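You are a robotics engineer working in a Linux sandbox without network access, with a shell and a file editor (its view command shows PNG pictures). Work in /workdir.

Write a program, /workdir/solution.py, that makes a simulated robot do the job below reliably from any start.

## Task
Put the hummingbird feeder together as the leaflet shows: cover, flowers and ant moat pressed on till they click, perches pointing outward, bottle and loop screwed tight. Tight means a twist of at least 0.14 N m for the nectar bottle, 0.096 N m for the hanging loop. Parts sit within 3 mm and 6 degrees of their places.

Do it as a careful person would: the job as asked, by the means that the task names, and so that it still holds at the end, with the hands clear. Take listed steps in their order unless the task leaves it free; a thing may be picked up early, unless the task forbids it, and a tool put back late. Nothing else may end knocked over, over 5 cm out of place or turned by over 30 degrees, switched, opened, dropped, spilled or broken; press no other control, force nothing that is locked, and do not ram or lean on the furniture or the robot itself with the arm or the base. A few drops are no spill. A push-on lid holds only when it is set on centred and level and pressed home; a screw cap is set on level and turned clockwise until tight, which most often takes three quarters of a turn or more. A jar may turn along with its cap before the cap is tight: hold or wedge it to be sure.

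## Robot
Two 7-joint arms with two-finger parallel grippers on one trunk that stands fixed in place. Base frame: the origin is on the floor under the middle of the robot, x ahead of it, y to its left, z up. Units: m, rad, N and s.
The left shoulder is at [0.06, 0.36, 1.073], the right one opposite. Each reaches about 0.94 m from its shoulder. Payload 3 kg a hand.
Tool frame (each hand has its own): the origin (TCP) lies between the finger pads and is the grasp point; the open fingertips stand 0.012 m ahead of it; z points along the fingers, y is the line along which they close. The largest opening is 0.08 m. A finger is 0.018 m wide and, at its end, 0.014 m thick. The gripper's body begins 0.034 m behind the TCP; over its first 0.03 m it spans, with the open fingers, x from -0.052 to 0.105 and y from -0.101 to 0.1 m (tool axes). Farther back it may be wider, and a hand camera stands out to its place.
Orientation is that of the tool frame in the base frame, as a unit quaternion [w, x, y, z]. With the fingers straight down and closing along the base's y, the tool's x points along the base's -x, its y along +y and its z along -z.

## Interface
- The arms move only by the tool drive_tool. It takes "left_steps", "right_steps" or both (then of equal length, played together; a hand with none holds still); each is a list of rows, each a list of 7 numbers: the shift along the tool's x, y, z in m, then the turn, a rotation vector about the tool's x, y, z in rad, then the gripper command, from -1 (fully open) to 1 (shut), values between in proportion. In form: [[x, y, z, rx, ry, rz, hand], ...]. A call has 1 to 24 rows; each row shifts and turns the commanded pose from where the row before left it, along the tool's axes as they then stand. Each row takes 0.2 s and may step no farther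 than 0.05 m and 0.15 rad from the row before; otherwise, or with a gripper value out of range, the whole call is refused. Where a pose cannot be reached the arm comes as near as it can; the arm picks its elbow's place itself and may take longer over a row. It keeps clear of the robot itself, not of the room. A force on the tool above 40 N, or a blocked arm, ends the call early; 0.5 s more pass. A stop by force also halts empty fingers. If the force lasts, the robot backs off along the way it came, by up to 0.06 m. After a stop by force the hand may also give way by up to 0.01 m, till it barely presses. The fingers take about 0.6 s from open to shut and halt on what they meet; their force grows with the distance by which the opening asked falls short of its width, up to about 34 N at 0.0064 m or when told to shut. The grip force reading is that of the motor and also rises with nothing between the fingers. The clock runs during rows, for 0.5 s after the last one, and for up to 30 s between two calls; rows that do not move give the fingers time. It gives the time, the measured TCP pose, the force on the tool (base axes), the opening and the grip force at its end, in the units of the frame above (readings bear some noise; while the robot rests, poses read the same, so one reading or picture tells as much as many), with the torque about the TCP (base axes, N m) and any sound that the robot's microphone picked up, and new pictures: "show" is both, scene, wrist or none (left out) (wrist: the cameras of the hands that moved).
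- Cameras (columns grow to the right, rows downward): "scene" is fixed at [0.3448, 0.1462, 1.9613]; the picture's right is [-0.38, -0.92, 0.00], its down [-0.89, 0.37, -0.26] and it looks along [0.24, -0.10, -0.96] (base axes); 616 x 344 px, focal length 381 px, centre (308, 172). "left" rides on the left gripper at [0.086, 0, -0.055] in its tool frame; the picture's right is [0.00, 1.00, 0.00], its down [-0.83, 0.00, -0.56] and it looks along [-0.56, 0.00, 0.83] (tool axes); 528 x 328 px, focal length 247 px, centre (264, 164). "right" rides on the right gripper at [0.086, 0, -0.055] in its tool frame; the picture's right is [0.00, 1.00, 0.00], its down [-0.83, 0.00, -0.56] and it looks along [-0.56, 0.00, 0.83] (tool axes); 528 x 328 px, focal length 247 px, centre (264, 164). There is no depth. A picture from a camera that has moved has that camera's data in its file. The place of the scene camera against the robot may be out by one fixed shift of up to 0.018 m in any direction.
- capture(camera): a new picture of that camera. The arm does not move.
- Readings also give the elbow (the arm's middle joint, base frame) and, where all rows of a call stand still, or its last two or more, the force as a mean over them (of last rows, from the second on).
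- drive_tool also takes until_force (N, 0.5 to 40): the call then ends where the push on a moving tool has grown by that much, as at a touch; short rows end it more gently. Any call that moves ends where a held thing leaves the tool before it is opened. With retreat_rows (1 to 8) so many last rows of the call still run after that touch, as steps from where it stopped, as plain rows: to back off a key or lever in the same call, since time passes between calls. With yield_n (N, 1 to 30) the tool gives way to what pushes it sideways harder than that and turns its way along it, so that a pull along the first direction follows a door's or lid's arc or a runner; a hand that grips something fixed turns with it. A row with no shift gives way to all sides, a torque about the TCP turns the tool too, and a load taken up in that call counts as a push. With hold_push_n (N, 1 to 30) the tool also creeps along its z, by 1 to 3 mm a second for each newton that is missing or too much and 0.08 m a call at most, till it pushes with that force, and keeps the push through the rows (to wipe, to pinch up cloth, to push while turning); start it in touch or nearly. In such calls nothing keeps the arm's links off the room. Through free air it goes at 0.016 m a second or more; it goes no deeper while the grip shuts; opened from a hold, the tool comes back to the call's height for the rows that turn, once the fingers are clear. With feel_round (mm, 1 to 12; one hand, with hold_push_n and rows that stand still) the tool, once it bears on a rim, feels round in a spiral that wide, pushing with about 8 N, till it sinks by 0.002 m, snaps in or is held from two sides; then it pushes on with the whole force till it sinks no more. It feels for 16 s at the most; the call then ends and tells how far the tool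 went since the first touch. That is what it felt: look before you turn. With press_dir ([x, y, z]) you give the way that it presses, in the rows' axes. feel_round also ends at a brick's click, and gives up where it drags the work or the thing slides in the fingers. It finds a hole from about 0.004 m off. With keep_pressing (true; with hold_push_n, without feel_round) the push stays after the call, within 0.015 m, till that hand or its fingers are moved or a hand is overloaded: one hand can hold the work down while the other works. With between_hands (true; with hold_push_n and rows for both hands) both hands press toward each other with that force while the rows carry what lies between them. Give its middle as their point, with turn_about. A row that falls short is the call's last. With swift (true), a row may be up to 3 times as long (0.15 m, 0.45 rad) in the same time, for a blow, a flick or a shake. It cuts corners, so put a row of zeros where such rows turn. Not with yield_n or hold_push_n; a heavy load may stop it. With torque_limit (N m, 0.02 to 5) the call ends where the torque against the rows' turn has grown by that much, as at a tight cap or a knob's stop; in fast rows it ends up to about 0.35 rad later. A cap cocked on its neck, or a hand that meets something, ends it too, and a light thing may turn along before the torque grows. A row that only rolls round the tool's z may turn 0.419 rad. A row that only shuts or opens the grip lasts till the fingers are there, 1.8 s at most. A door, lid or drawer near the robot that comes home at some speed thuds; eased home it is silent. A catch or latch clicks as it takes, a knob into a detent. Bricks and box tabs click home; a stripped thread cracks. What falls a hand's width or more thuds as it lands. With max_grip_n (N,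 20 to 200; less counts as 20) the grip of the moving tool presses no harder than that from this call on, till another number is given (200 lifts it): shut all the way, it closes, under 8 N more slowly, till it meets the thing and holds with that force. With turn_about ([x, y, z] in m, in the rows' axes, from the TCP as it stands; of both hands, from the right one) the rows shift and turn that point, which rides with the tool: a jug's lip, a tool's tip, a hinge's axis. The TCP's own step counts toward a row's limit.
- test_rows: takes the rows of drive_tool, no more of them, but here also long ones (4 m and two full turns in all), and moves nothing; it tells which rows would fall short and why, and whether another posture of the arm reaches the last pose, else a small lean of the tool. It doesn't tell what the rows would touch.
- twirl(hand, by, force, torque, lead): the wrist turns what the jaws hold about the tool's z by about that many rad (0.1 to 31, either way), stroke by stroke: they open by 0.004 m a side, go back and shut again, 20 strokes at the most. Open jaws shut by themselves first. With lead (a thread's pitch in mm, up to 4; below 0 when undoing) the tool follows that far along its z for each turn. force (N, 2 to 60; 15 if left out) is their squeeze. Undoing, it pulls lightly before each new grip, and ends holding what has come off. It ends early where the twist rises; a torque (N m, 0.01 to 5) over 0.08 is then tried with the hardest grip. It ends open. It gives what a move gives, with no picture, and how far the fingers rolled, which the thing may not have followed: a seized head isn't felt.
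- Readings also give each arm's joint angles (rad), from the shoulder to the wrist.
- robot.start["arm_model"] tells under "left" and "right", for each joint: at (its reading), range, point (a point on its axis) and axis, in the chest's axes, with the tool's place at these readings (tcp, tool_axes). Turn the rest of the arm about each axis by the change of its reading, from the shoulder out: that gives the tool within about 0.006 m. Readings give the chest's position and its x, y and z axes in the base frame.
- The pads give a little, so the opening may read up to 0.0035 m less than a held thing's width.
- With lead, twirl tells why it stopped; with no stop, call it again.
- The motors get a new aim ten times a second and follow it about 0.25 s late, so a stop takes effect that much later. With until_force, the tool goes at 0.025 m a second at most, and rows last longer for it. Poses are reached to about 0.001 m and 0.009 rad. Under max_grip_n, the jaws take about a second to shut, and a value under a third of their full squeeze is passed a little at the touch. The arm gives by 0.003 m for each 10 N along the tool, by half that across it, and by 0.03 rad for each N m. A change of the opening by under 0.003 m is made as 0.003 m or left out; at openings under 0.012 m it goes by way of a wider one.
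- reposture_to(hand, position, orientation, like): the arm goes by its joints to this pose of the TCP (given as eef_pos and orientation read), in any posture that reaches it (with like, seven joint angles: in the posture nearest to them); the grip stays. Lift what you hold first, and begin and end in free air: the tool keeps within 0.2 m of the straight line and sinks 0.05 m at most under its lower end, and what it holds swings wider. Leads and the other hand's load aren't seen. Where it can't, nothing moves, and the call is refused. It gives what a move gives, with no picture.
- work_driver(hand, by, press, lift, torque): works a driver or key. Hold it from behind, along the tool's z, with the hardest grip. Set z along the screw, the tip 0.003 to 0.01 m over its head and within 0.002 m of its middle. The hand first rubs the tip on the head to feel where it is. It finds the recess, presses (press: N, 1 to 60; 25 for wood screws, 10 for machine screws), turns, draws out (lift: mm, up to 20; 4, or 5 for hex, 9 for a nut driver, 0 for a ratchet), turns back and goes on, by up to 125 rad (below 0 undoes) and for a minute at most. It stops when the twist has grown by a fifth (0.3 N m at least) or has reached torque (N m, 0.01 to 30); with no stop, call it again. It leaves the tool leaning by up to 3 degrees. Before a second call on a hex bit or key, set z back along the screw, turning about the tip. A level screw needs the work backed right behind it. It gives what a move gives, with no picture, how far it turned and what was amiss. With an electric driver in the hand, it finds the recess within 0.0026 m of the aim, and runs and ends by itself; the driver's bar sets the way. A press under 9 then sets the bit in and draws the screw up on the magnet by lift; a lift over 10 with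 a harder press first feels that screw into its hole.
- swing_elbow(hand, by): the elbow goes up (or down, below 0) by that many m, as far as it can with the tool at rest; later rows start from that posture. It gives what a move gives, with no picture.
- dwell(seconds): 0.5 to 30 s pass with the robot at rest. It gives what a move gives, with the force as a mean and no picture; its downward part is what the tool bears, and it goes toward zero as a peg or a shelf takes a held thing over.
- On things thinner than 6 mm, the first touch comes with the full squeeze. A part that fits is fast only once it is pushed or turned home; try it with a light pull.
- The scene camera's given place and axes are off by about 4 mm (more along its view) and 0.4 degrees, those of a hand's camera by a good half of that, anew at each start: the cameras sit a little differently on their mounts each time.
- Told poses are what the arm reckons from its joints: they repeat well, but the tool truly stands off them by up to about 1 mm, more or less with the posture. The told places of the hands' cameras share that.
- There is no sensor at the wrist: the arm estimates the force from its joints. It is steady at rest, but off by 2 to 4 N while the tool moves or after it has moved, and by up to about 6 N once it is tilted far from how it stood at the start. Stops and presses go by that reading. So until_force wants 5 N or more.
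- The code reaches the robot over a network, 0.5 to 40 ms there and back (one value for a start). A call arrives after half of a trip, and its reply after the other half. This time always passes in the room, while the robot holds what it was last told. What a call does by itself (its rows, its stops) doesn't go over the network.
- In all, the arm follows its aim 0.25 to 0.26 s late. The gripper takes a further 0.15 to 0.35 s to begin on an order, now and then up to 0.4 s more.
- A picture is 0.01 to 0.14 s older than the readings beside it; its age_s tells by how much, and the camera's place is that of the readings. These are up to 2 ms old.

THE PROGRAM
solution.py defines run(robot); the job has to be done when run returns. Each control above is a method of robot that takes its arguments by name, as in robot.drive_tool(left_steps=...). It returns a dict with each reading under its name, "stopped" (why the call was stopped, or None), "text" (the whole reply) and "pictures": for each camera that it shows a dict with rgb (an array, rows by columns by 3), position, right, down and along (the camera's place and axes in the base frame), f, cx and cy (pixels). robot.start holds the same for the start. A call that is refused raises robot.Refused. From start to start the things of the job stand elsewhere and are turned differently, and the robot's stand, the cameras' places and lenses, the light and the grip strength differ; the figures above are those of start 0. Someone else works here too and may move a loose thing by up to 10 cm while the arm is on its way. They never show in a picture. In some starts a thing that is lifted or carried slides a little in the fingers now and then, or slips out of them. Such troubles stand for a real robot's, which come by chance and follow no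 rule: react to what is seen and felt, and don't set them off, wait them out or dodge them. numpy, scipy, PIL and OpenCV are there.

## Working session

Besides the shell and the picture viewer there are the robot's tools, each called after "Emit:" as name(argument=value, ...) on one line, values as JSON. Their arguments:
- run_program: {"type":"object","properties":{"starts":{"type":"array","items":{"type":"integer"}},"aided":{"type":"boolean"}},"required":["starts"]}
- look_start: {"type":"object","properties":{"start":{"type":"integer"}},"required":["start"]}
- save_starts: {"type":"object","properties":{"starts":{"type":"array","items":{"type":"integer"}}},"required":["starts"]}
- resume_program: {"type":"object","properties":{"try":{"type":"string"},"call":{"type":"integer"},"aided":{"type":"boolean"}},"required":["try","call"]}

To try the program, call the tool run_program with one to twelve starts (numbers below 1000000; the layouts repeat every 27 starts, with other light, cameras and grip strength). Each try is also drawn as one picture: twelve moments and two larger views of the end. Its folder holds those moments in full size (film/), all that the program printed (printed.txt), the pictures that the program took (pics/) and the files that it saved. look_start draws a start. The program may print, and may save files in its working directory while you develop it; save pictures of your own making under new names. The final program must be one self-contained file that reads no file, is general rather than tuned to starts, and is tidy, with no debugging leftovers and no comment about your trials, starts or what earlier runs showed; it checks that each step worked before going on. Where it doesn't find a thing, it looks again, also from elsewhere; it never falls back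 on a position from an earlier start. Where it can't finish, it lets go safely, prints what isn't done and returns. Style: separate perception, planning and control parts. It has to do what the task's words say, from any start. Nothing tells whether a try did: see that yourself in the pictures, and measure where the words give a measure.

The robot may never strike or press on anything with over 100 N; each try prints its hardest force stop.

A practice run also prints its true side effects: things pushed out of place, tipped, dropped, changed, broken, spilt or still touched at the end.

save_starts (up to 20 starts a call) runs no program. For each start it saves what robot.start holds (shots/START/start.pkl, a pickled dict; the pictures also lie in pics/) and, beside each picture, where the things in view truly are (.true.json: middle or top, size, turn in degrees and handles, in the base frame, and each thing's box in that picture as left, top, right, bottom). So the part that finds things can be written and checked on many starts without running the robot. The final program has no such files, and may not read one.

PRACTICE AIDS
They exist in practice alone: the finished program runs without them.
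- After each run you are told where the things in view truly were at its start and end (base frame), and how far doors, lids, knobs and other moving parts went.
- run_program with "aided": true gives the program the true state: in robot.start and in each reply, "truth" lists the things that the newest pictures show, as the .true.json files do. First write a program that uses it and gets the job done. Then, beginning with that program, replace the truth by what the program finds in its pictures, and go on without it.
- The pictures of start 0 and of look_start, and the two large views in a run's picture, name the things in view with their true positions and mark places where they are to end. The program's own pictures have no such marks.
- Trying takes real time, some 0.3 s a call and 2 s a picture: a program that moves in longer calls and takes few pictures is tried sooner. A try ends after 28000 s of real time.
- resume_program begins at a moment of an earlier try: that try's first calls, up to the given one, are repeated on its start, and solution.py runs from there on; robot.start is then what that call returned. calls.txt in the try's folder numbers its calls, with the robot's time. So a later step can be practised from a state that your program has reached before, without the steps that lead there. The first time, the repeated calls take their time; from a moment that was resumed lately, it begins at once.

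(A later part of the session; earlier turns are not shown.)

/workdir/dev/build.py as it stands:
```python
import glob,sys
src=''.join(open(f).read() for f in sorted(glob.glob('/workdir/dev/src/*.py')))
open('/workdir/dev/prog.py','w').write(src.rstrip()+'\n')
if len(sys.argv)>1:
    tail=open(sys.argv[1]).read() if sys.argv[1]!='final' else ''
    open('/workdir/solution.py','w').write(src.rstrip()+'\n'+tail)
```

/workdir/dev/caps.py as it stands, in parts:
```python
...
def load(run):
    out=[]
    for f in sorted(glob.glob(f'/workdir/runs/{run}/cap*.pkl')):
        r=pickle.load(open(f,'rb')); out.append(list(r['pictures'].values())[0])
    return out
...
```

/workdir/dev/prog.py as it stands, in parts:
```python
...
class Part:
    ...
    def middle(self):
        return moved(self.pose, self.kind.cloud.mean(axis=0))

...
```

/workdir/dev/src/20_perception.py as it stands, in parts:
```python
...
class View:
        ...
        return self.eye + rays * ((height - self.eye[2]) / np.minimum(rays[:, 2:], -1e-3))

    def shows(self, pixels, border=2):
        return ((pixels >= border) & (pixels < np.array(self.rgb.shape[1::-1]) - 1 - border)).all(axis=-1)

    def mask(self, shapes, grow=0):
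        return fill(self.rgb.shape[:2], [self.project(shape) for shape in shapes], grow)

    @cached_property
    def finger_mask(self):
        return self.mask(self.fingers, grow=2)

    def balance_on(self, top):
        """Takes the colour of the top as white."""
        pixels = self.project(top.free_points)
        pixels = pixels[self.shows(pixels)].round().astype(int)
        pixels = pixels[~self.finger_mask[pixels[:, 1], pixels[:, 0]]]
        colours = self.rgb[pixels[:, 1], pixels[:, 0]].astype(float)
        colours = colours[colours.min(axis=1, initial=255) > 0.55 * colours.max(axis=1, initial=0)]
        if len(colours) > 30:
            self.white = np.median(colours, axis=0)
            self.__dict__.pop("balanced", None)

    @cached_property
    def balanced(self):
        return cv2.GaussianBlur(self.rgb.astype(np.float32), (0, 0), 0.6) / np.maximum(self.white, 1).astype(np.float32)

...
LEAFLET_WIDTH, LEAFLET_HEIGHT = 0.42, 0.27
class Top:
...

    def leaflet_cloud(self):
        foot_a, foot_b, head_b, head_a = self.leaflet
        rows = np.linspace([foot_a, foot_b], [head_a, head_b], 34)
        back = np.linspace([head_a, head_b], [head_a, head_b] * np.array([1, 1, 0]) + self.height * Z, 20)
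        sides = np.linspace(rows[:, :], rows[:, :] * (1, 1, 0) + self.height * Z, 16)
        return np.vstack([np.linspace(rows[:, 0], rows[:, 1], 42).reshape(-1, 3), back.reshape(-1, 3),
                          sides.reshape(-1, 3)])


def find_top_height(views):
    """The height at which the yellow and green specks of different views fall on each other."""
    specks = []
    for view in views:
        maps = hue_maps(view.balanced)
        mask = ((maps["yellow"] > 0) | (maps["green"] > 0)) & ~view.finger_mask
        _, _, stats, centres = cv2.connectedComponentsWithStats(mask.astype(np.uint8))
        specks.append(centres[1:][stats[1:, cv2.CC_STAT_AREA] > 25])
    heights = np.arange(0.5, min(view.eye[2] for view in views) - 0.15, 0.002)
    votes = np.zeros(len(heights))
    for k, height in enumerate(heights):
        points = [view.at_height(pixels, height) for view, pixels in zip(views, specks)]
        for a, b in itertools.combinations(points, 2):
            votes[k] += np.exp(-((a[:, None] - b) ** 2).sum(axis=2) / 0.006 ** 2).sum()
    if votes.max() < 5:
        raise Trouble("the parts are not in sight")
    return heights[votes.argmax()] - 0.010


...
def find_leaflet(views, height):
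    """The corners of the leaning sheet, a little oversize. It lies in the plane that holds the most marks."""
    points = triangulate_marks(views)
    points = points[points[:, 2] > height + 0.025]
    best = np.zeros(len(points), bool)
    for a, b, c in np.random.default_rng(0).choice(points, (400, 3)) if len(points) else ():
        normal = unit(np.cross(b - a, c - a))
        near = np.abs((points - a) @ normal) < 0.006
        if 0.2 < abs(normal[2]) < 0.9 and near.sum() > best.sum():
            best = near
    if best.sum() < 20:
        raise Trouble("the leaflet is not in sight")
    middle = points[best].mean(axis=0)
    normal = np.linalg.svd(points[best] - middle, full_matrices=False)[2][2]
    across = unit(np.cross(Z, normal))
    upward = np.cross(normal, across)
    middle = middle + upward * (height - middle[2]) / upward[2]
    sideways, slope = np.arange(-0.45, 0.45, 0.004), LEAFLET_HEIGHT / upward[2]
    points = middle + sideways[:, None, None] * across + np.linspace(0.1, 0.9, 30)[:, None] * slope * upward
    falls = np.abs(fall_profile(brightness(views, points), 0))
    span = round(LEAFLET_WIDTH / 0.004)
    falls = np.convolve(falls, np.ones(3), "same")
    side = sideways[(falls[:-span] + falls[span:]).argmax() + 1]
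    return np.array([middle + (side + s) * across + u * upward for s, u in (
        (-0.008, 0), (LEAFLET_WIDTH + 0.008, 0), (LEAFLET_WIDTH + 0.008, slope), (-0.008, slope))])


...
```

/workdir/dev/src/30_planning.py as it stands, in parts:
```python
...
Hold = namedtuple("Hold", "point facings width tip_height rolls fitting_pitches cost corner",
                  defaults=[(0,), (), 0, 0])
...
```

```bash
cd /workdir; cat dev/src/30_planning.py
```

```text
# ======================================================================================
# Planning
# ======================================================================================

def tool_pose(point, facing, pitch=0, roll=0):
    """The tool pointing down with its camera toward an azimuth; a pitch raises the camera's side."""
    return frame(point) @ turn(Z, facing) @ turn(X, roll) @ turn(Y, -pitch) @ turn(X, 180)


def backed(pose, distance):
    return pose @ frame(-distance * Z)


def raised(pose, height):
    return shifted(pose, height * Z)


# ---------------------------------------------------------------- what an arm reaches

Posture = namedtuple("Posture", "stretch bend twist outward wrist elbow")


class Reach:
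    """The geometry of an arm that holds its elbow up."""

    UPPER_ARM, FOREARM, WRIST_OFFSET, HAND = 0.3266, 0.3928, 0.088, 0.207
    FOREARM_DIP = math.radians(12.1)
    STRETCH = 0.712         # the most from the shoulder to the wrist
    CROSSING = 0.18         # how far a hand goes over to the other arm's side

    def __init__(self, start, side):
        model = start["arm_model"][side]
        self.side, self.sign = side, 1 if side == "left" else -1
        self.shoulder = np.add(start["chest position"], model["point"][0])
        way = -np.sign(np.dot(model["axis"][6], model["tool_axes"][2]))
        self.rolls = np.sort(way * np.degrees(model["range"][6])) + (12, -12)

    def posture(self, tip, pointing):
        flange = tip - self.HAND * pointing
        forearm = unit((flange - self.shoulder) * (1, 1, 0))
        for _ in range(4):
            outward = unit(forearm - (forearm @ pointing) * pointing)
            wrist = flange - self.WRIST_OFFSET * outward
            span = wrist - self.shoulder
            stretch = math.hypot(*span)
            cosine = (self.FOREARM ** 2 + stretch ** 2 - self.UPPER_ARM ** 2) / (2 * self.FOREARM * stretch)
            pitch = math.asin(span[2] / stretch) - math.acos(min(cosine, 1))
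            heading = polar(1, azimuth(span))
            forearm = heading * math.cos(pitch - self.FOREARM_DIP) + Z * math.sin(pitch - self.FOREARM_DIP)
        elbow = wrist - self.FOREARM * (heading * math.cos(pitch) + Z * math.sin(pitch))
        twist = angle_between(pointing - (pointing @ forearm) * forearm, forearm * forearm[2] - Z)
        return Posture(stretch, angle_between(forearm, pointing), twist, outward, wrist, elbow)

    def roll(self, pose, posture=None):
        """The wrist's roll, anticlockwise seen from behind the tool and 0 with the camera toward the arm."""
        outward = (posture or self.posture(pose[:3, 3], pose[:3, 2])).outward
        roll = math.degrees(math.atan2(-outward @ pose[:3, 1], -outward @ pose[:3, 0]))
        return self.rolls.mean() + wrapped(roll - self.rolls.mean())

    def strain(self, pose, posture=None):
        """A cost that grows toward the arm's limits and is infinite beyond them."""
        posture = posture or self.posture(pose[:3, 3], pose[:3, 2])
        roll = self.roll(pose, posture)
        spare_roll = min(roll - self.rolls[0], self.rolls[1] - roll)
        crossing = -self.sign * min(pose[1, 3], posture.wrist[1], key=lambda y: self.sign * y)
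        if not (0.25 < posture.stretch < self.STRETCH and posture.bend > 12 and posture.twist < 125
                and spare_roll > 0 and crossing < self.CROSSING):
            return math.inf
        return (30 * max(posture.stretch - 0.685, 0) + 0.03 * max(20 - spare_roll, 0) + 0.03 * max(30 - posture.bend, 0)
                + 0.02 * max(posture.twist - 85, 0) + 3 * max(crossing - 0.05, 0))

    def drawn_in(self, pose, height, radius):
        """The pose at no less than a height, moved toward the shoulder till it is within a radius and within reach."""
        pose = raised(pose, max(height - pose[2, 3], 0))
        inward = unit((self.shoulder - pose[:3, 3]) * (1, 1, 0))
        pose = shifted(pose, inward * max(apart(pose[:3, 3], self.shoulder) - radius, 0))
        for _ in range(3):
            excess = self.posture(pose[:3, 3], pose[:3, 2]).stretch - self.STRETCH + 0.006
            pose = shifted(pose, inward * max(excess, 0))
        return pose

    def between(self, start, goal):
        """Poses from one to another, swinging about the shoulder and rolling within the wrist's range."""
        ends = []
        for pose in (start, goal):
            heading = azimuth(pose[:3, 3] - self.shoulder)
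            ends.append([heading, apart(pose[:3, 3], self.shoulder), pose[2, 3], self.roll(pose),
                         *pose[:3, 2] @ turn(Z, heading)[:3, :3]])
        sweep = abs(ends[0][0] - ends[1][0]) + abs(ends[0][3] - ends[1][3]) + angle_between(start[:3, 2], goal[:3, 2])
        count = math.ceil(max(np.linalg.norm(goal[:3, 3] - start[:3, 3]) / 0.035, sweep / 7.5, 1))
        path = []
        for heading, radius, height, roll, *pointing in np.linspace(*ends, count + 1)[1:-1]:
            tip = self.shoulder * (1, 1, 0) + polar(radius, heading) + height * Z
            pointing = unit(turn(Z, heading)[:3, :3] @ pointing)
            camera_side = turn(pointing, -roll)[:3, :3] @ -self.posture(tip, pointing).outward
            path.append(frame(tip, np.c_[camera_side, np.cross(pointing, camera_side), pointing]))
        return path + [goal]

    def station(self, ahead, inward, up):
        """A pose with the fingers down and the camera looking ahead, given from the shoulder."""
        return tool_pose(self.shoulder + (ahead, -self.sign * inward, up), 180)


# ---------------------------------------------------------------- what is in the way

def box_distances(points, boxes):
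    """The distance of each point from each box."""
    outside = np.abs(points - boxes.mean(axis=2)[:, None]) - np.ptp(boxes, axis=2)[:, None] / 2
    return np.sqrt((np.maximum(outside, 0) ** 2).sum(axis=2))


def box_bounds(pose, boxes):
    """The lowest and the highest coordinates of each box that rides with a pose."""
    middles, halves = moved(pose, boxes.mean(axis=2)), np.ptp(boxes, axis=2) / 2 @ np.abs(pose[:3, :3]).T
    return middles - halves, middles + halves


class Obstacles:
    """The top, the walls, the leaflet and some parts. Gaps are what is left beyond a safe margin."""

    SIDE_ROOM = 0.15        # beyond the ends of the top

    def __init__(self, top, parts):
        clouds = [top.leaflet_cloud(), *(moved(part.pose, part.kind.cloud) for part in parts)]
        self.top, self.points = top, np.vstack(clouds)
        self.margins = np.where(np.arange(len(self.points)) < len(clouds[0]), 0.007, 0.001)
        self.tall = self.points[self.points[:, 2] > top.height + 0.06]

    def gaps(self, pose, posture, boxes):
        """The gaps of a hand made of boxes: to the things and walls, and to the top."""
        margins = np.where(np.arange(len(boxes)) < 4, 0.0005, 0.003)
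        local = (self.points - pose[:3, 3]) @ pose[:3, :3]
        near = ((local > boxes[..., 0].min(axis=0) - 0.03) & (local < boxes[..., 1].max(axis=0) + 0.03)).all(axis=1)
        gap = (box_distances(local[near], boxes) - self.margins[near] - margins[:, None]).min(initial=0.03)

        low, high = box_bounds(inverse(self.top.pose) @ pose, boxes)
        low, high = (low - margins[:, None]).min(axis=0), (high + margins[:, None]).max(axis=0)
        gap = min(gap, self.top.size[0] + Top.WALL_GAP - 0.002 - high[0], low[1] + self.SIDE_ROOM,
                  self.top.size[1] + self.SIDE_ROOM - high[1])

        axle = 0.07 * np.cross(pose[:3, 2], posture.outward)
        for a, b, radius in ((posture.wrist - axle, posture.wrist + axle, 0.065), (posture.wrist, posture.elbow, 0.08)):
            along = np.clip((self.tall - a) @ (b - a) / ((b - a) @ (b - a)), 0, 1)
            gap = min(gap, np.linalg.norm(self.tall - a - along[:, None] * (b - a), axis=1).min() - radius)
        return gap, low[2]

    def cost(self, reach, poses, opening):
        """The cost of the worst of some poses of a hand; infinite if one is out of reach or touches something."""
        postures, strain, tightness = [], 0, 0
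        for pose in poses:
            postures.append(reach.posture(pose[:3, 3], pose[:3, 2]))
            strain = max(strain, reach.strain(pose, postures[-1]))
            if strain == math.inf:
                return strain
        boxes = gripper_boxes(opening)
        for pose, posture in zip(poses, postures):
            gap, floor_gap = self.gaps(pose, posture, boxes)
            if min(gap, floor_gap) < 0:
                return math.inf
            tightness = max(tightness, 200 * (0.007 - gap))
        return strain + tightness

    def route(self, reach, start, goal, boxes):
        """A way between two poses, as low as will do. A pose that comes twice is a corner."""
        def gap(pose):
            return min(self.gaps(pose, reach.posture(pose[:3, 3], pose[:3, 2]), boxes))

        def passable(pose):
            distances = [np.linalg.norm(pose[:3, 3] - end[:3, 3]) for end in (start, goal)]
            needed = min(0.02, *(end_gap + 0.1 * distance for end_gap, distance in zip(end_gaps, distances)))
            return (min(distances) < 0.04 or reach.strain(pose) < math.inf) and gap(pose) > needed - 0.002

        end_gaps = gap(start), gap(goal)
        level = max(start[2, 3], goal[2, 3])
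        ways = [[]] + [[reach.drawn_in(end, level + rise, radius) for end in (start, goal)]
                       for radius, rise in sorted(itertools.product((1, 0.7, 0.6, 0.5), (0, 0.03, 0.07, 0.12, 0.18, 0.25)),
                                                  key=lambda way: way[1] - 0.25 * way[0])]
        for corners in ways:
            path = []
            for a, b in itertools.pairwise([start, *corners, goal]):
                if not np.allclose(a, b, atol=1e-4):
                    path += reach.between(a, b) + [b]
            if all(map(passable, path)):
                return path[:-1]
        raise Trouble("there is no clear way for the arm")


# ---------------------------------------------------------------- grasps and seats

# The tool's pose is in the part's frame. Only grasps that fit are used to put a part into the feeder.
Grasp = namedtuple("Grasp", "pose opening width cost fits")

# Where a part is gripped as it lies: the point between the pads, the azimuths of the camera, the width there,
# and the least height of the fingertips. A low point is held by the pads' lower corner, so far off their middle.
Hold = namedtuple("Hold", "point facings width tip_height rolls fitting_pitches cost corner",
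                  defaults=[(0,), (), 0, 0])
PITCHES, SLIGHT_PITCHES = (0, 10, -10, 20, -20, 30, -27, 38, -33, 46), (0, 10, -10, 20, -20)
ROUND_ROLLS = (0, 15, -15, 28, -28, 38, -38)
HOLDS = {
    BASE: [Hold(polar(0.0603, angle) + 0.021 * Z, (angle - 90, angle + 90), 0.004, 0.012, (0,), PITCHES)
           for angle in range(0, 360, 15) if 25 < angle % 90 < 65],
    PERCH: [Hold((0.001, 0, 0.012), (0, 180), 0.0138, 0.0025, (0, 14, -14), SLIGHT_PITCHES),
            Hold((0, 0, 0.013), (90, 270), 0.0138, 0.0062, (0, 12, -12), cost=1)],
    COVER: [Hold(0.021 * Z, range(45, 360, 90), 0.0489, 0.014, (0,), SLIGHT_PITCHES)],
    FLOWER: [Hold(0.0132 * Z, range(18, 360, 36), 0.0258, 0.0035, (0,), SLIGHT_PITCHES)],
    BOTTLE: [Hold((0.024, 0, 0.0277), (0,), 0.0546, 0.003, ROUND_ROLLS, (-27, -20, -10)),
             Hold((0.024, 0, 0.0277), (180,), 0.0546, 0.003, ROUND_ROLLS, cost=0.5),
             Hold((0, 0, 0.0277), (0, 180), 0.0546, 0.003, ROUND_ROLLS),
             Hold((-0.019, 0, 0.0277), (0, 180), 0.0546, 0.003, ROUND_ROLLS, cost=0.4),
             Hold((-0.048, 0, 0.0277), (0, 180), 0.042, 0.003, ROUND_ROLLS, cost=1)],
    MOAT: [Hold(0.02 * Z, range(0, 360, 20), 0.0513, 0.006, (0,), SLIGHT_PITCHES)],
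    LOOP: [Hold((0.0062, 0, 0.0064), (0,), 0.0276, 0.0014, (0,), (-20,), corner=0.003),
           Hold((0.0062, 0, 0.0064), (180,), 0.0276, 0.0014, corner=0.003),
           Hold((-0.0005, 0, 0.0038), (90, 270), 0.04, 0.001, cost=2, corner=0.006)]}


@cache
def grasps(kind):
    """All grasps of a kind, the cheapest first, each as deep as the top and the part itself allow."""
    found, cloud = [], moved(kind.rest, kind.cloud)
    for hold in HOLDS[kind]:
        for facing, pitch, roll in itertools.product(hold.facings, PITCHES, hold.rolls):
            opening = hold.width + (0.011 if roll else 0.015)
            boxes = gripper_boxes(opening)
            pose = tool_pose(hold.point, facing, pitch, roll) @ frame(hold.corner * np.sign(pitch) * X)
            lows = box_bounds(pose, boxes)[0][:, 2]
            back = max((max(hold.tip_height - lows[:2].min(), 0.0045 - lows[2:].min())) / -pose[2, 2], -0.002)
            while back < 0.0105 and box_distances(moved(inverse(backed(pose, back)), cloud), boxes[4:7]).min() < 0.002:
                back += 0.002
            if back < 0.0105:
                fits = pitch in hold.fitting_pitches and abs(roll) <= 15 * (kind is BOTTLE)
                cost = hold.cost + 0.03 * abs(pitch + 20 * (fits and kind in (BOTTLE, LOOP))) + 0.05 * abs(roll)
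                found.append(Grasp(inverse(kind.rest) @ backed(pose, back), opening, hold.width, cost, fits))
    return sorted(found, key=lambda grasp: grasp.cost)


# How a part joins the one it sits on. Lead and rest are its heights over its seat when it first meets that
# part and when it has slid on; from there it is left, pressed till it clicks, or screwed by so many turns.
Joint = namedtuple("Joint", "onto lead rest clicks turns press", defaults=[False, 0, 0])
JOINTS = {PERCH: Joint(BASE, 0.0116, 0),
          COVER: Joint(BASE, 0.008, 0.002, clicks=True),
          FLOWER: Joint(COVER, 0.0075, 0.0015, clicks=True),
          BOTTLE: Joint(COVER, 0.0172, 0.008, turns=2, press=22),
          MOAT: Joint(BOTTLE, 0.0105, 0.0013, clicks=True),
          LOOP: Joint(MOAT, 0.0085, 0.003, turns=3, press=16)}


def seats(kind):
    """The poses that a part may take in the frame of the part it sits on."""
    if kind is PERCH:
        return [turn(Z, angle) @ frame((TAB_RADIUS, 0, 0.006)) for angle in range(0, 360, 90)]
    if kind is COVER:       # a little anticlockwise, as it gives way when the bottle is tightened
        return [frame(0.022 * Z) @ turn(Z, angle + 1.5) for angle in range(0, 360, 90)]
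    if kind is FLOWER:
        return [frame(polar(PEG_RADIUS, angle) + 0.0095 * Z) @ turn(Z, petal)
                for angle in range(0, 360, 90) for petal in range(0, 360, 72)]
    height = {BOTTLE: 0.010, MOAT: 0.1075, LOOP: 0.026}[kind]
    return [frame(height * Z) @ turn(Z, angle) for angle in range(0, 360, 15)]


# ---------------------------------------------------------------- what to move where

class Scene:
    """What is known of the top and of the parts on it."""

    def __init__(self, top):
        self.top = top
        self.loose = []
        self.feeder = []    # the parts that are in place, the base first
        self.site = None    # where the feeder is to stand

    def others(self, *parts):
        return [part for part in self.loose + self.feeder if part not in parts]

    def obstacles(self, *leaving_out):
        return Obstacles(self.top, self.others(*leaving_out))

    def fitted(self, kind):
        return [part for part in self.feeder if part.kind is kind]

    def lying(self, kind):
        return [part for part in self.loose if part.kind is kind]

    def count_in(self, part):
        self.loose.remove(part)
        self.feeder.append(part)

    def move_feeder(self, motion):
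        for part in self.feeder:
            part.pose = motion @ part.pose
        self.site = self.feeder[0].position

    def free_seats(self, kind):
        if kind is BASE:    # its tabs square to the edges of the top
            return [frame(self.site, self.top.pose[:3, :3]) @ turn(Z, angle) for angle in range(0, 360, 90)]
        poses = [self.fitted(JOINTS[kind].onto)[0].pose @ seat for seat in seats(kind)]
        return [pose for pose in poses if all(apart(pose[:3, 3], part.position) > 0.02 for part in self.fitted(kind))]


Move = namedtuple("Move", "cost part reach grasp goal seated")


class Planner:
    STANDOFF = 0.075        # back along the tool, where a part is looked at before it is picked
    HOVER = 0.055           # over a place, where it is looked at before a part is put there
    SITE_RADIUS = 0.112     # that the feeder needs, with its perches
    SITE_REACH = 0.745      # from a shoulder, within which the arm can do every step

    def __init__(self, scene, reaches):
        self.scene, self.reaches = scene, reaches

    def serving(self, site):
        return [reach for reach in self.reaches if apart(site, reach.shoulder) < self.SITE_REACH
                and reach.sign * site[1] > TAB_RADIUS + 0.01 - Reach.CROSSING]

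    def crowding(self, site, margin):
        return [part for part in self.scene.loose if part.kind is not BASE and np.linalg.norm(
            (moved(part.pose, part.kind.cloud[::5]) - site)[:, :2], axis=1).min() < self.SITE_RADIUS + margin]

    def choose_site(self):
        """The place for the feeder that asks for the fewest parts to be moved aside or passed between the arms."""
        top = self.scene.top

        def cost(site):
            reaches, crowding = self.serving(site), self.crowding(site, 0.01)
            passed = [part for part in self.scene.loose if part not in crowding and not any(
                apart(part.middle, reach.shoulder) < 0.85 and reach.sign * part.middle[1] > -Reach.CROSSING
                for reach in reaches)]
            return (len(crowding) + len(passed) + 20 * max(0.135 - top.leaflet_gap(site), 0)
                    + 20 * max(0.11 - top.inset(site), 0)
                    + sum(15 * max(apart(site, reach.shoulder) - 0.69, 0) for reach in reaches) / len(reaches))

        sites = top.grid(0.01)
        sites = sites[(top.inset(sites) > 0.086) & (top.leaflet_gap(sites) > self.SITE_RADIUS)]
        tried = []
        for site in sorted((site for site in sites if self.serving(site)), key=cost):
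            if len(tried) < 12 and all(apart(site, other) > 0.035 for other in tried):
                tried.append(site)
                if self.works_out(site):
                    return site
        if not tried:
            raise Trouble("there is no room for the feeder within reach")
        return tried[0]

    def works_out(self, site):
        """Plays the whole job through in thought."""
        scene = Scene(self.scene.top)
        scene.site, scene.loose = site, [Part(part.kind, part.pose) for part in self.scene.loose]
        planner, spare_moves = Planner(scene, self.reaches), 14
        try:
            for kind in KINDS:
                while scene.lying(kind) and spare_moves:
                    move = planner.next_move(kind)
                    move.part.pose = move.goal
                    if move.seated:
                        scene.count_in(move.part)
                    else:
                        spare_moves -= 1
        except Trouble:
            return False
        return not scene.loose

    def pick_cost(self, obstacles, reach, pose, grasp):
        tool = pose @ grasp.pose
        poses = [tool, raised(tool, 0.02), *(backed(tool, distance) for distance in (0.015, 0.04, self.STANDOFF))]
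        return obstacles.cost(reach, poses, grasp.opening)

    def place_cost(self, obstacles, reach, pose, grasp):
        tool = pose @ grasp.pose
        poses = [tool, raised(tool, self.HOVER), raised(tool, 0.02), backed(tool, 0.02), backed(tool, 0.05)]
        return obstacles.cost(reach, poses, grasp.opening)

    def picks(self, part, obstacles, choice, most):
        """The cheapest ways for each arm to pick a part: cost, arm, grasp."""
        picks = []
        for reach in self.reaches:
            costs = ((grasp.cost + self.pick_cost(obstacles, reach, part.pose, grasp), reach, grasp) for grasp in choice)
            picks += itertools.islice((pick for pick in costs if pick[0] < math.inf), most)
        return sorted(picks, key=lambda pick: pick[0])

    def best_move(self, part, obstacles, picks, goals, seated):
        best = Move(math.inf, part, None, None, None, seated)
        for cost, reach, grasp in picks:
            for goal in goals if cost + 0.15 < best.cost else ():
                total = cost + self.place_cost(obstacles, reach, goal, grasp)
                if total < best.cost:
                    best = Move(total, part, reach, grasp, goal, seated)
        return best

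    def seating(self, part):
        """The best way to take a part straight to a seat."""
        obstacles = self.scene.obstacles(part)
        picks = self.picks(part, obstacles, [grasp for grasp in grasps(part.kind) if grasp.fits], 14)
        return self.best_move(part, obstacles, picks, self.scene.free_seats(part.kind), True)

    def free_spots(self, part):
        """Places where a part can lie, the roomiest and handiest first."""
        scene, top, radius = self.scene, self.scene.top, part.kind.radius
        spots = top.grid(0.015)
        rooms = [top.inset(spots) + 0.2 * radius, top.leaflet_gap(spots) - 0.012,
                 np.linalg.norm(spots - scene.site, axis=1) - self.SITE_RADIUS - 0.005]
        rooms += [KDTree(moved(other.pose, other.kind.cloud)[:, :2]).query(spots[:, :2])[0]
                  for other in scene.loose if other is not part]
        room = np.min(rooms, axis=0) - radius
        far = np.min([np.linalg.norm((spots - reach.shoulder)[:, :2], axis=1)
                      for reach in self.serving(scene.site) or self.reaches], axis=0)
        costs = 40 * np.maximum(0.04 - room, 0) + 8 * np.maximum(far - 0.7, 0) + np.linalg.norm(spots - part.middle, axis=1)
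        return [spots[k] for k in np.argsort(costs) if room[k] > 0.01]

    def takers(self, part, obstacles):
        """The arms and easy grasps that can bring a part to a free seat, as far as that can be told yet."""
        reaches = self.serving(self.scene.site) or self.reaches
        takers = [(reach, grasp) for grasp in grasps(part.kind) for reach in reaches if grasp.fits and grasp.cost < 0.7]
        if part.kind is not BASE and self.scene.fitted(JOINTS[part.kind].onto):
            goals = self.scene.free_seats(part.kind)
            takers = ((reach, grasp) for reach, grasp in takers
                      if any(self.place_cost(obstacles, reach, goal, grasp) < math.inf for goal in goals))
        return list(itertools.islice(takers, 24))

    def relocation(self, part, away_from=()):
        """The best way to lay a part where it is out of the way and easy to take to its seat."""
        obstacles, kind = self.scene.obstacles(part), part.kind
        picks, takers = self.picks(part, obstacles, grasps(kind), 6), self.takers(part, obstacles)
        best, tried = Move(math.inf, part, None, None, None, False), 0
        for spot in self.free_spots(part) if picks and takers else ():
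            if any(apart(spot, other.middle) < kind.radius + 0.12 for other in away_from) or not any(
                    apart(spot, reach.shoulder) < 0.84 and reach.sign * spot[1] > -Reach.CROSSING for _, reach, _ in picks):
                continue
            for angle in range(0, 360, 30):
                goal = frame(spot) @ turn(Z, angle) @ kind.rest
                move = self.best_move(part, obstacles, picks, [goal], False)
                if move.cost + 0.1 < best.cost:
                    later = next((cost for reach, grasp in takers
                                  if (cost := self.pick_cost(obstacles, reach, goal, grasp)) < 1.5), math.inf)
                    best = min(best, move._replace(cost=move.cost + later), key=lambda move: move.cost)
            tried += 1
            if best.cost < picks[0][0] + 0.3 * tried or tried > 60:
                break
        return best

    def moves(self, kind):
        """Moves toward seating a part of this kind, from the most direct on; some may be impossible."""
        crowding = self.crowding(self.scene.site, -0.003 if self.scene.feeder else 0.004)
        parts = crowding or self.scene.lying(kind)
        if not crowding:
            yield min(map(self.seating, parts), key=lambda move: move.cost)
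        yield from map(self.relocation, parts)
        for part in parts:
            for other in sorted(self.scene.loose, key=lambda other: apart(other.middle, part.middle)):
                if other is not part and apart(other.middle, part.middle) < other.kind.radius + 0.14 and self.picks(
                        part, self.scene.obstacles(part, other), grasps(part.kind), 1):
                    yield self.relocation(other, away_from=[part])

    def next_move(self, kind):
        for move in self.moves(kind):
            if move.cost < math.inf:
                return move
        raise Trouble(f"no arm can get the {kind.name} to its place")
```

```bash
cd /workdir; cat dev/t6.py; cat dev/t7.py; python - <<'E'
import json
for s in (9,10,17,18,5):
    t=json.load(open(f'shots/{s}/pics/000_scene.true.json'))
    for o in (t if isinstance(t,list) else t.get('things',t)):
        if 'leaf' in o['name'] or 'dresser' in o['name']: print(s,o)
E
```

```text
import sys,time,pickle,json,glob; sys.path.insert(0,'/workdir/dev')
from t1 import *
import os; QUICK=os.environ.get('Q')
def layout(s):
    st=pickle.load(open(f'/workdir/shots/{s}/start.pkl','rb')); T={}
    for f in glob.glob(f'/workdir/shots/{s}/pics/*.true.json'):
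        for t in json.load(open(f))['things']: T[(t['name'],tuple(t['centre']))]=t
    T=list(T.values()); L=[t['centre'] for t in T if 'leaflet' in t['name']]
    L=np.array(L[0] if L else {3:(0.87,0.06,0),5:(0.92,0.16,0),17:(0.92,0.06,0)}[s])*(1,1,0)+0.885*Z
    leaf=L+np.array([(-0.097,-0.218,0),(-0.097,0.218,0),(0.1,0.218,0.27),(0.1,-0.218,0.27)])
    sc=Scene(Top(frame(L+(-0.307,-0.683 if s not in(17,22) else -0.66,0)),0.42,0.905,leaf))
    for t in T:
        a=truth_foot(t)
        if a: sc.loose.append(Part(a[0],frame((*a[1][:2],0.885))@turn(Z,a[2])@a[0].rest))
    return st,sc
def simulate(s,sc,st,verbose=False):
    R=[Reach(st,h) for h in ('left','right')]; pl=Planner(sc,R); t0=time.time(); pl.works_out=(lambda site:True) if QUICK else pl.works_out; sc.site=pl.choose_site(); log=[]
    at={r:r.station(0.36,-0.05,0.09) for r in R}; worst=0
    for kind in KINDS:
        while sc.lying(kind):
            t=time.time()
            try: m=pl.next_move(kind)
            except Trouble as e: log.append('FAIL '+str(e)); print(s,sc.site[:2].round(2),' '.join(log)); return False
            worst=max(worst,time.time()-t)
            log.append('%s%s%s%.1f'%(m.reach.side[0].upper(),m.part.kind.name[:3],'>' if m.seated else '~',m.cost))
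            g=m.part.pose@m.grasp.pose; boxes=gripper_boxes(m.grasp.opening); pts=moved(inverse(m.grasp.pose),m.part.kind.points)
            try:
                sc.obstacles().route(m.reach,at[m.reach],backed(g,0.075),boxes)
                sc.obstacles(m.part).route(m.reach,raised(g,0.02),raised(m.goal@m.grasp.pose,0.055),np.r_[boxes,[np.c_[pts.min(0),pts.max(0)]]])
            except Trouble as e: log.append('NOROUTE')
            at[m.reach]=backed(m.goal@m.grasp.pose,0.05); m.part.pose=m.goal
            if m.seated: sc.loose.remove(m.part); sc.feeder.append(m.part)
            if len(log)>35: print(s,'LOOPING',log); return False
    print(s,sc.site[:2].round(2),[r.side[0] for r in pl.serving(sc.site)],' '.join(log),'| %.0fs %.1f'%(time.time()-t0,worst),flush=True); return True
if __name__=='__main__':
    for s in map(int,sys.argv[1:]): st,sc=layout(s); simulate(s,sc,st)
from t6 import *
def why(ob,reach,pose,opening):
    po=reach.posture(pose[:3,3],pose[:3,2]); g=ob.gaps(pose,po,gripper_boxes(opening))
    return 'st%.3f b%.0f tw%.0f r%.0f gap%.4f fl%.4f'%(po.stretch,po.bend,po.twist,reach.roll(pose),*g)
for s,kind,at in ((9,PERCH,(0.84,-0.15)),(10,PERCH,(0.86,-0.09)),(18,PERCH,(0.74,-0.1)),(5,LOOP,(1,0)),(17,LOOP,(1,0))):
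    st,sc=layout(s); R=[Reach(st,h) for h in ('left','right')]; pl=Planner(sc,R)
    p=min(sc.lying(kind),key=lambda p:apart(p.middle,at)); ob=Obstacles(sc.top,[]); print(s,p.footing[:2,3].round(3),round(azimuth(p.footing[:3,0])),'leaf',sc.top.leaflet[0,:2],'alone',len(pl.picks(p,ob,grasps(kind),9)))
    def bad(g):
        t=p.pose@g.pose; po=R[1].posture(t[:3,3],t[:3,2]); return max(po.stretch-0.712,-ob.gaps(t,po,gripper_boxes(g.opening))[0])
    for g in sorted(grasps(kind),key=bad)[:3]: print('   ',round(azimuth((p.pose@g.pose)[:3,0])),round(angle_between((p.pose@g.pose)[:3,2],-Z)),why(ob,R[1],p.pose@g.pose,g.opening))
9 {'name': 'feeder leaflet', 'centre': [0.82, 0.16, 1.018], 'size': [0.42, 0.193, 0.265], 'yaw': -90.0, 'tilt': 0, 'foot_top_z': [0.885, 1.15], 'box': [240, 86, 362, 197]}
10 {'name': 'feeder leaflet', 'centre': [0.868, 0.164, 1.018], 'size': [0.42, 0.193, 0.265], 'yaw': -90.0, 'tilt': 0, 'foot_top_z': [0.885, 1.15], 'box': [200, 71, 359, 212]}
18 {'name': 'feeder leaflet', 'centre': [0.77, 0.16, 1.018], 'size': [0.42, 0.193, 0.265], 'yaw': -90.0, 'tilt': 0, 'foot_top_z': [0.885, 1.15], 'box': [177, 75, 330, 205]}
```

```bash
cd /workdir; cat solution.py | head -120; ls; ls runs 2>/dev/null | tail -5; cat dev/t4.py
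```

```text
import numpy as np, pickle, math
from scipy.spatial.transform import Rotation as Rot
DOWN=np.array([[-1.,0,0],[0,1,0],[0,0,-1]])
def rv(v): return Rot.from_rotvec(v).as_matrix()
def lg(R): return Rot.from_matrix(R).as_rotvec()
def Rz(a): return rv([0,0,np.radians(a)])
def Ry(a): return rv([0,np.radians(a),0])
def Rx(a): return rv([np.radians(a),0,0])
def q2m(q): return Rot.from_quat([q[1],q[2],q[3],q[0]]).as_matrix()
def pol(r,a): return np.array([r*np.cos(np.radians(a)),r*np.sin(np.radians(a)),0])
def yawR(a,tilt=0): return Rz(a+180)@Ry(tilt)@DOWN   # camera side toward azimuth a; tilt>0: camera side up
CAM=np.array([0.086,0,-0.055]); ALONG=np.array([-0.562,0,0.827]); Z=0.885
UP=np.array([0,0,1.])
class Arm:
    n=0
    def __init__(s,robot,h):
        s.r=robot; s.h=h; s.last=robot.start; s.cp,s.cR=s.pose(); w=s.last[h+'_width']
        s.g=1 if s.last[h+'_gripper_force']>10 else max(-1,1-2*w/0.08)
    def pose(s): return np.array(s.last[s.h+'_eef_pos']),q2m(s.last[s.h+'_orientation'])
    def say(s,tag):
        r=s.last;h=s.h
        extra=[l[:150] for l in r['text'].split('\n') if not l.startswith(('clock','left_','right_','chest','left joints','right joints'))]
        print(f"{tag} t={r['clock']} p={r[h+'_eef_pos']} F={r[h+'_wrist_force']} T={r[h+'_ft_torque']} w={r[h+'_width']} g={r[h+'_gripper_force']} {extra}")
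    def truth(s,*names,near=None):
        out=[]
        for name in names:
            T=[t for t in s.last.get('truth',[]) if name in t['name']]
            if near is not None: T=sorted(T,key=lambda t:np.linalg.norm(np.array(t['centre'][:2])-near[:2]))[:1]
            out+=[(name,t['centre'],t['yaw'],t['tilt']) for t in T]
        print('     ',out)
    def drive(s,rows,**k):
        for i in range(0,len(rows),24):
            c=rows[i:i+24]
            s.last=s.r.drive_tool(**{s.h+'_steps':c},**k)
            if s.last['stopped'] or any(a in k for a in('hold_push_n','yield_n','turn_about')):
                s.cp,s.cR=s.pose()
                if s.last['stopped']: return True
            else:
                for r in c: s.cp=s.cp+s.cR@r[:3]; s.cR=s.cR@rv(r[3:6])
        return False
    def line(s,p1,R1,step=0.03,turn=0.14,**k):
        v=lg(s.cR.T@R1); d=p1-s.cp
        n=max(1,math.ceil(np.linalg.norm(d)/step),math.ceil(np.linalg.norm(v)/turn)); rows=[];R=s.cR
        for i in range(n): rows.append([*map(float,R.T@d/n),*map(float,v/n),float(s.g)]); R=R@rv(v/n)
        return s.drive(rows,**k)
    def go(s,p,R=None,n=0):
        p=np.array(p,float); R=s.cR if R is None else R
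        if s.line(p,R): s.say('STOP'); return
        for i in range(n):
            pp,RR=s.pose()
            if np.linalg.norm(pp-p)>0.004 or (np.linalg.norm(pp-p)<0.0003 and np.linalg.norm(lg(RR.T@R))<0.004): break
            s.line(s.cp+p-pp,R@RR.T@s.cR)
        pp,RR=s.pose()
        if np.linalg.norm(pp-p)>0.002 or np.linalg.norm(lg(RR.T@R))>0.02: print('  go err',np.round((pp-p)*1000,1),np.round(np.degrees(lg(RR@R.T)),1),s.last[s.h+'_joint angles'])
    def up(s,d): s.go(s.pose()[0]+[0,0,d])
    def hand(s,w,**k):
        s.g=1-2*w/0.08; s.drive([[0,0,0,0,0,0,s.g]],**k); s.say('hand')
    def push(s,d,F,step=0.0015):
        st=s.line(s.cp-UP*d,s.cR,step,until_force=F); s.say(f'push{F}'); return st
    def snap(s,c=None):
        r=s.r.capture(camera=c or s.h); Arm.n+=1; r['state']={k:v for k,v in s.last.items() if k!='pictures'}
        pickle.dump(r,open(f'cap{Arm.n:03d}.pkl','wb'))
    def look(s,t,R,d): s.go(np.array(t)-R@(CAM+ALONG*d),R); s.snap()

def run(robot):
    r=Arm(robot,'right')
    r.go([0.6,-0.3,1.1],yawR(180,0)); r.hand(0); r.go([0.85,-0.27,1.03],yawR(180,-52)); print(r.last['right_joint angles'])
    r.line(r.cp+[0.08,0,0],r.cR,0.005,until_force=7); r.say('wall'); p,R=r.pose(); print('tip',p+R@[-0.009,0,0.012]); print(r.last['right_joint angles'])
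    r.go([0.7,-0.3,1.1],yawR(180,-30))
    m=robot.start['arm_model']['right']
    for k,v in m.items(): print(k,v)
dev
pics
runs
shots
solution.py
start0
021_start3
021_start4
021_start8
022_start8
023_start8
from t1 import *
import glob
MOUNT=frame(CAMERA,np.c_[[0,1,0],[-0.827,0,-0.562],[-0.562,0,0.827]])
X5={'left':frame(np.array([-0.73,1.33,0.79])/1e3,rotation(np.array([1.87,-1.76,3.87])/1e3)),'right':frame(np.array([1.5,-1.6,1.48])/1e3,rotation(np.array([0.83,-1.72,-1.15])/1e3))}
def caps(run,fix=True,width=0.08):
    out=[]
    for f in sorted(glob.glob(f'/workdir/runs/{run}/cap*.pkl')):
        r=pickle.load(open(f,'rb')); h,p=list(r['pictures'].items())[0]
        cam=frame(p['position'],Rotation.from_matrix(np.c_[p['right'],p['down'],p['along']]).as_matrix()); tool=cam@inverse(MOUNT)
        w=r['state'][h+'_width'] if 'state' in r else width
        v=View(p['rgb'],p['f'],(p['cx'],p['cy']),cam@X5[h] if fix else cam,[moved(tool,s) for s in finger_shapes(w)]); v.hand=h; v.truth=r['truth']; v.tool=tool
        out.append(v)
    return out
def truth_parts(T,z=0.885):
    out=[]
    for t in T:
        a=truth_foot(t)
        if a: out.append(Part(a[0],frame((*a[1][:2],z))@turn(Z,a[2])@a[0].rest))
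    return out
def draw(v,parts,half=70,scale=3,centre=None):
    c=v.project(moved(parts[0].pose,parts[0].kind.cloud.mean(0)) if centre is None else centre).round().astype(int); lo=c-half
    im=cv2.warpAffine(v.rgb,np.array([[scale,0,-lo[0]*scale+(scale-1)/2],[0,scale,-lo[1]*scale+(scale-1)/2]],np.float32),(2*half*scale,)*2,flags=cv2.INTER_CUBIC)
    im=(255*(im/255.)**0.7).astype(np.uint8)
    solids=[s for p in parts for s in p.solids()]
    for col in {s.colour for s in solids if s.sharp}:
        _,px,_=outline(v,[s for s in solids if s.colour==col])
        for q in ((px-lo)*scale+(scale-1)/2).round().astype(int)[::2]:
            if (q>=0).all() and (q<2*half*scale).all(): im[q[1],q[0]]=(0,255,255)
    return im
P0,T0=survey(0); TOP=find_top([mkview(p) for p in P0]); TOP.pose[2,3]=0.885; PARTS=truth_parts(T0)
if __name__=='__main__':
    V=caps('006_start0',False); cover=[p for p in PARTS if p.kind is COVER][0]; others=[p for p in PARTS if p is not cover]
    for v in V: v.balance_on(TOP)
    for name,idx in (('R all',range(11)),('R few',(0,6,7,8,9,10)),('L all',range(11,21)),('L few',(11,17,18,19,20))):
        t=time.time(); c=Part(COVER,shifted(cover.pose,(0.003,-0.002,0.002)))
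        f=fit_outlines([V[i] for i in idx],[c],others,c.pose,(0.01,0.01,0.005,0,0,0),(12,8,5,3,2,2),(0.002,)*3+(0.005,)*3)
        print(name,np.round((f.motion@c.pose)[:3,3],4),np.round(f.mount[:3,3]*1e3,2),np.round(rotation_vector(f.mount[:3,:3])*1e3,2),round(f.support,2),f.points,'%.1fs'%(time.time()-t))
    V=caps('005_start0'); rng=np.random.default_rng(0); ims=[]
    for i,v in enumerate(V):
        v.balance_on(TOP); aim=v.at_height(v.centre[None],0.895)[0]
        p=min(PARTS,key=lambda p:apart(p.footing[:3,3],aim)); others=[q for q in PARTS if q is not p]
        foot=turned(shifted(p.footing,np.r_[rng.normal(0,0.0015,2),0]),rng.normal(0,4)); q=Part(p.kind,foot@p.kind.rest); t=time.time()
        f=fit_outlines([v],[q],others,foot); q.pose=f.motion@q.pose
        print(i,p.kind.name,np.round((q.footing-p.footing)[:2,3]*1e3,1),round(wrapped(azimuth(q.footing[:3,0])-azimuth(p.footing[:3,0])),1),round(f.support,2),f.points,'%.2fs'%(time.time()-t))
        if i in (0,2,7,9,12,14,18,20,29,31,36,38): ims.append(cv2.resize(draw(v,[q],*((140,1) if p.kind.radius>0.04 else (47,3))),(282,282)))
    sheet(ims,4,'/workdir/dev/a.png',1)
```

```bash
cd /workdir/dev; python - <<'E'
import re
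p='src/20_perception.py'; s=open(p).read()
a=s.index("    def leaflet_cloud(self):"); b=s.index("def find_top_height")
s=s[:a]+'''    @cached_property
    def leaflet_cloud(self):
        """Points on the sheet, on the plate that it stands on and about the prop behind its middle."""
        foot_a, foot_b, head_b, head_a = self.leaflet
        sheet = np.linspace(np.linspace(foot_a, foot_b, 43), np.linspace(head_a, head_b, 43), 34)
        plate = sheet * (1, 1, 0) + (self.height + 0.002) * Z
        prop = np.linspace(plate, sheet, 16)[:, :, 8:-8]
        return np.vstack([points.reshape(-1, 3) for points in (sheet, plate, prop[:, :, [0, -1]], prop[:, -1])])


'''+s[b:]
s=s.replace("(-0.008, 0), (LEAFLET_WIDTH + 0.008, 0), (LEAFLET_WIDTH + 0.008, slope), (-0.008, slope))])","(-0.004, 0), (LEAFLET_WIDTH + 0.004, 0), (LEAFLET_WIDTH + 0.004, slope), (-0.004, slope))])")
open(p,'w').write(s)
p='src/30_planning.py'; s=open(p).read()
s=s.replace("top.leaflet_cloud()","top.leaflet_cloud").replace("len(clouds[0]), 0.007, 0.001)","len(clouds[0]), 0.003, 0.001)")
s=s.replace("""            Hold((0, 0, 0.013), (90, 270), 0.0138, 0.0062, (0, 12, -12), cost=1)],""","""            Hold((0, 0, 0.013), (90, 270), 0.0138, 0.0062, (0, 12, -12), cost=1),
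            Hold((0, 0, 0.012), (22, 158, 202, 338), 0.018, 0.0062, cost=2.5),
            Hold((0, 0, 0.013), (68, 112, 248, 292), 0.018, 0.0062, cost=3)],""")
open(p,'w').write(s)
s=open('t6.py').read().replace('0.218','0.214'); open('t6.py','w').write(s)
E
python build.py; OMP_NUM_THREADS=1 Q=1 python t6.py 9 10 18 5 17; OMP_NUM_THREADS=1 python t7.py
```

```text
9 [ 0.6  -0.06] ['l', 'r'] Rcov~0.0 Rbas>0.0 Lper>0.6 Lper>0.6 Rper~1.3 Rper>0.6 Lper~0.4 Lper>0.6 Rcov>0.0 Lflo>0.7 Lflo>0.7 Lflo>1.0 Lflo>1.1 Rbot>0.4 Rmoa>0.3 Rloo~0.1 Rloo>0.1 | 12s 4.1
10 [ 0.65 -0.01] Rcov~0.0 Rbas>0.0 Lper>0.6 Lper~0.7 Lper>0.6 Rper~1.1 Rper>0.6 FAIL no arm can get the perch to its place
18 [ 0.56 -0.09] ['l', 'r'] Rcov~0.3 Rbas>0.0 Lper>0.6 Rper>0.7 Lper>0.9 Rper~1.9 Rper>0.6 Rcov>0.2 Rflo>0.7 Lflo>0.8 Lflo>1.0 Lflo>1.2 Rbot>0.0 Rmoa>0.0 Rloo~0.0 Rloo>0.0 | 11s 3.8
5 [ 0.72 -0.3 ] Rbas>0.0 Rper>1.8 Lper~0.0 Rper>0.6 Lper~0.7 Rper>0.6 Lper~0.0 Rper>0.6 Rcov>0.0 Rflo>0.8 Rflo>0.9 Rflo>1.3 Lflo~0.0 Rflo>0.7 Rbot~0.6 Rbot>0.0 Rmoa>0.0 NOROUTE FAIL no arm can get the loop to its place
17 [ 0.72 -0.39] Rbas>0.0 Rper>0.6 Rper~1.0 Rper>0.6 Lper~0.4 Rper>1.4 Lper~0.4 Rper>1.9 Rcov>0.0 Rflo>0.8 Rflo>1.3 Lflo~0.0 Rflo>0.7 Lflo~0.0 Rflo>0.9 Rbot>0.5 Rmoa>0.0 FAIL no arm can get the loop to its place
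9 [ 0.856 -0.145] -176 leaf [ 0.723 -0.054] alone 1
    -178 17 st0.692 b54 tw15 r-2 gap0.0083 fl0.0020
    26 30 st0.643 b22 tw14 r203 gap0.0019 fl0.0057
    -154 27 st0.650 b27 tw11 r20 gap-0.0003 fl0.0057
10 [ 0.852 -0.078] -57 leaf [ 0.771 -0.05 ] alone 0
    -125 27 st0.682 b41 tw25 r54 gap-0.0024 fl0.0057
    -57 14 st0.705 b55 tw4 r106 gap-0.0060 fl0.0020
    123 14 st0.705 b55 tw4 r-74 gap-0.0060 fl0.0020
18 [ 0.746 -0.088] -105 leaf [ 0.673 -0.054] alone 3
    -83 27 st0.636 b55 tw33 r100 gap0.0070 fl0.0057
    73 17 st0.673 b70 tw17 r-117 gap0.0054 fl0.0020
    -127 27 st0.581 b26 tw34 r61 gap0.0024 fl0.0057
5 [ 0.941 -0.261] -173 leaf [ 0.823 -0.054] alone 3
    7 38 st0.683 b18 tw1 r182 gap0.0300 fl0.0009
    7 30 st0.700 b33 tw1 r181 gap0.0300 fl0.0009
    -173 27 st0.707 b39 tw0 r1 gap0.0300 fl0.0009
17 [ 0.939 -0.185] -74 leaf [ 0.823 -0.154] alone 0
    16 30 st0.718 b42 tw4 r187 gap-0.0060 fl0.0005
    -164 27 st0.725 b49 tw3 r6 gap-0.0060 fl0.0005
    -164 20 st0.745 b57 tw2 r6 gap-0.0060 fl0.0005
```

```bash
cd /workdir; cat dev/t1.py dev/sv.py dev/sheet.py; ls runs; ls runs/018*; sed -n 1,60p runs/018*/printed.txt | cut -c1-260
```

```text
import sys,time; sys.path.insert(0,'/workdir/dev')
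from sv import *
from prog import *
def mkview(p,r=None,h=None):
    r=r or p['reply']; h=h or p['hand']; q=r[h+'_orientation']
    tool=frame(r[h+'_eef_pos'],Rotation.from_quat([*q[1:],q[0]]).as_matrix())
    return View(p['rgb'],p['f'],(p['cx'],p['cy']),frame(p['position'],np.c_[p['right'],p['down'],p['along']]),[moved(tool,s) for s in finger_shapes(r[h+'_width'])])
def truth_foot(t):
    k=[k for k in KINDS if k.name in t['name']]
    if not k: return None
    k=k[0]; c=np.array(t['centre']); yaw=t['yaw']
    if k is PERCH: c=c-polar(0.011,yaw)
    if k is FLOWER: yaw-=90
    if k is BOTTLE: yaw+=180
    if k is LOOP: yaw-=90
    return k,c,yaw
def report(parts,T):
    out=[]
    for t in T:
        a=truth_foot(t)
        if not a: continue
        k,c,yaw=a; cand=[p for p in parts if p.kind is k]
        if not cand: out.append(k.name+':MISSING'); continue
        p=min(cand,key=lambda p:apart(p.footing[:3,3],c)); f=p.footing
        out.append('%s:%.0f,%.0f'%(k.name[:3],1000*apart(f[:3,3],c),wrapped(azimuth(f[:3,0])-yaw,k.symmetry) if k.symmetry else 0))
    return ' '.join(sorted(out))
if __name__=='__main__':
  for s in STARTS:
    P,T=survey(s); V=[mkview(p) for p in P]; L=np.array([t for t in T if 'leaflet' in t['name']][0]['centre']); t0=time.time()
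    top=find_top(V); t1=time.time()
    if 0: print(s,'h %.4f'%top.height,'yaw %.1f'%azimuth(top.pose[:3,0]),'corner',np.round(top.pose[:2,3]-L[:2],3),'size',np.round(top.size,3),'leaf',np.round(top.leaflet[:3,:2]-L[:2],3).ravel(),'%.1fs'%(t1-t0))
    S=[]
    for v in V: v.balance_on(top); S+=Plan(v,top).sightings()
    parts=merge(S,{k:k.count for k in KINDS}); print(s,len(S),np.round(sorted([x.weight for x in S if x.kind is BOTTLE])[::-1][:6],1),report(parts,T),'%.1fs'%(time.time()-t1))
import pickle,glob,numpy as np,cv2,sys
sys.path.insert(0,'/workdir/dev')
from sheet import sheet
STARTS=[0,3,4,8,11,13,19,22,25,17,20,12]
def survey(s):
    out=pickle.load(open(f'/workdir/runs/021_start{s}/survey.pkl','rb')); P=[];T={}
    for r in out:
        for h in ('left','right'):
            p=dict(r['pictures'][h]); p['hand']=h; p['reply']=r; P.append(p)
        for t in r['truth']: T[(t['name'],tuple(t['centre']))]=t
    return P,list(T.values())
import pickle,sys,numpy as np,cv2
def sheet(ims,cols,out,scale=1):
    h=max(i.shape[0] for i in ims);w=max(i.shape[1] for i in ims)
    rows=(len(ims)+cols-1)//cols
    S=np.zeros((rows*h,cols*w,3),np.uint8)
    for k,i in enumerate(ims):
        S[k//cols*h:k//cols*h+i.shape[0],k%cols*w:k%cols*w+i.shape[1]]=i
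    if scale!=1: S=cv2.resize(S,None,fx=scale,fy=scale,interpolation=cv2.INTER_CUBIC)
    cv2.imwrite(out,S[...,::-1])
if __name__=='__main__':
    for g in range(3):
        ims=[]
        for s in range(g*9,g*9+9):
            d=pickle.load(open(f'shots/{s}/start.pkl','rb'))
            im=d['pictures']['scene']['rgb'].copy()
            cv2.putText(im,str(s),(5,20),0,0.7,(0,255,0),2)
            ims.append(im)
        sheet(ims,3,f'dev/scene{g}.png')
002_start1
004_start0
005_start0
006_start0
007_start0
008_start0
009_start0
010_start0
011_start0
012_start0
013_start0
014_start0
015_start0
016_start0
017_start0
018_start0
019_start0
020_start0
021_start0
021_start11
021_start12
021_start13
021_start17
021_start19
021_start20
021_start22
021_start25
021_start3
021_start4
021_start8
022_start8
023_start8
calls.txt
cap001.pkl
cap002.pkl
cap003.pkl
cap004.pkl
cap005.pkl
cap006.pkl
film
film.png
pics
printed.txt
solution.py
push6 t=338.9 p=[0.6551, -0.0309, 1.0873] F=[-1.7, -1.1, -1.8] T=[0.42, 0.29, -0.06] w=0.0276 g=33.6 ["stopped in row 4 (right hand): the force on the tool changed by as much as was asked; the commanded pose now lies on the row's line, as far along as t"]
      [('loop', [0.655, -0.02, 1.08], 179.0, 2), ('moat', [0.655, -0.02, 1.042], 134.0, 0)]
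push9 t=341.1 p=[0.6555, -0.0311, 1.0821] F=[0.2, -1.1, -1.0] T=[0.41, 0.25, 0.04] w=0.0276 g=33.7 ["stopped in row 8 (right hand): the force on the tool changed by as much as was asked; the commanded pose now lies on the row's line, as far along as t"]
      [('loop', [0.655, -0.02, 1.074], 179.0, 0), ('moat', [0.656, -0.02, 1.042], 134.0, 0)]
hand t=342.3 p=[0.6545, -0.0306, 1.082] F=[-0.6, -1.3, -1.8] T=[0.37, 0.12, 0.02] w=0.0444 g=0.1 []
      [('loop', [0.655, -0.02, 1.074], 179.0, 0), ('moat', [0.655, -0.02, 1.042], 134.0, 0)]
back t=343.5 p=[0.6542, -0.0907, 1.0917] F=[-0.3, -0.1, -0.9] T=[0.33, 0.25, 0.04] w=0.0444 g=0.0 []
      [('loop', [0.655, -0.02, 1.074], 179.0, 0), ('moat', [0.655, -0.02, 1.042], 134.0, 0)]
```

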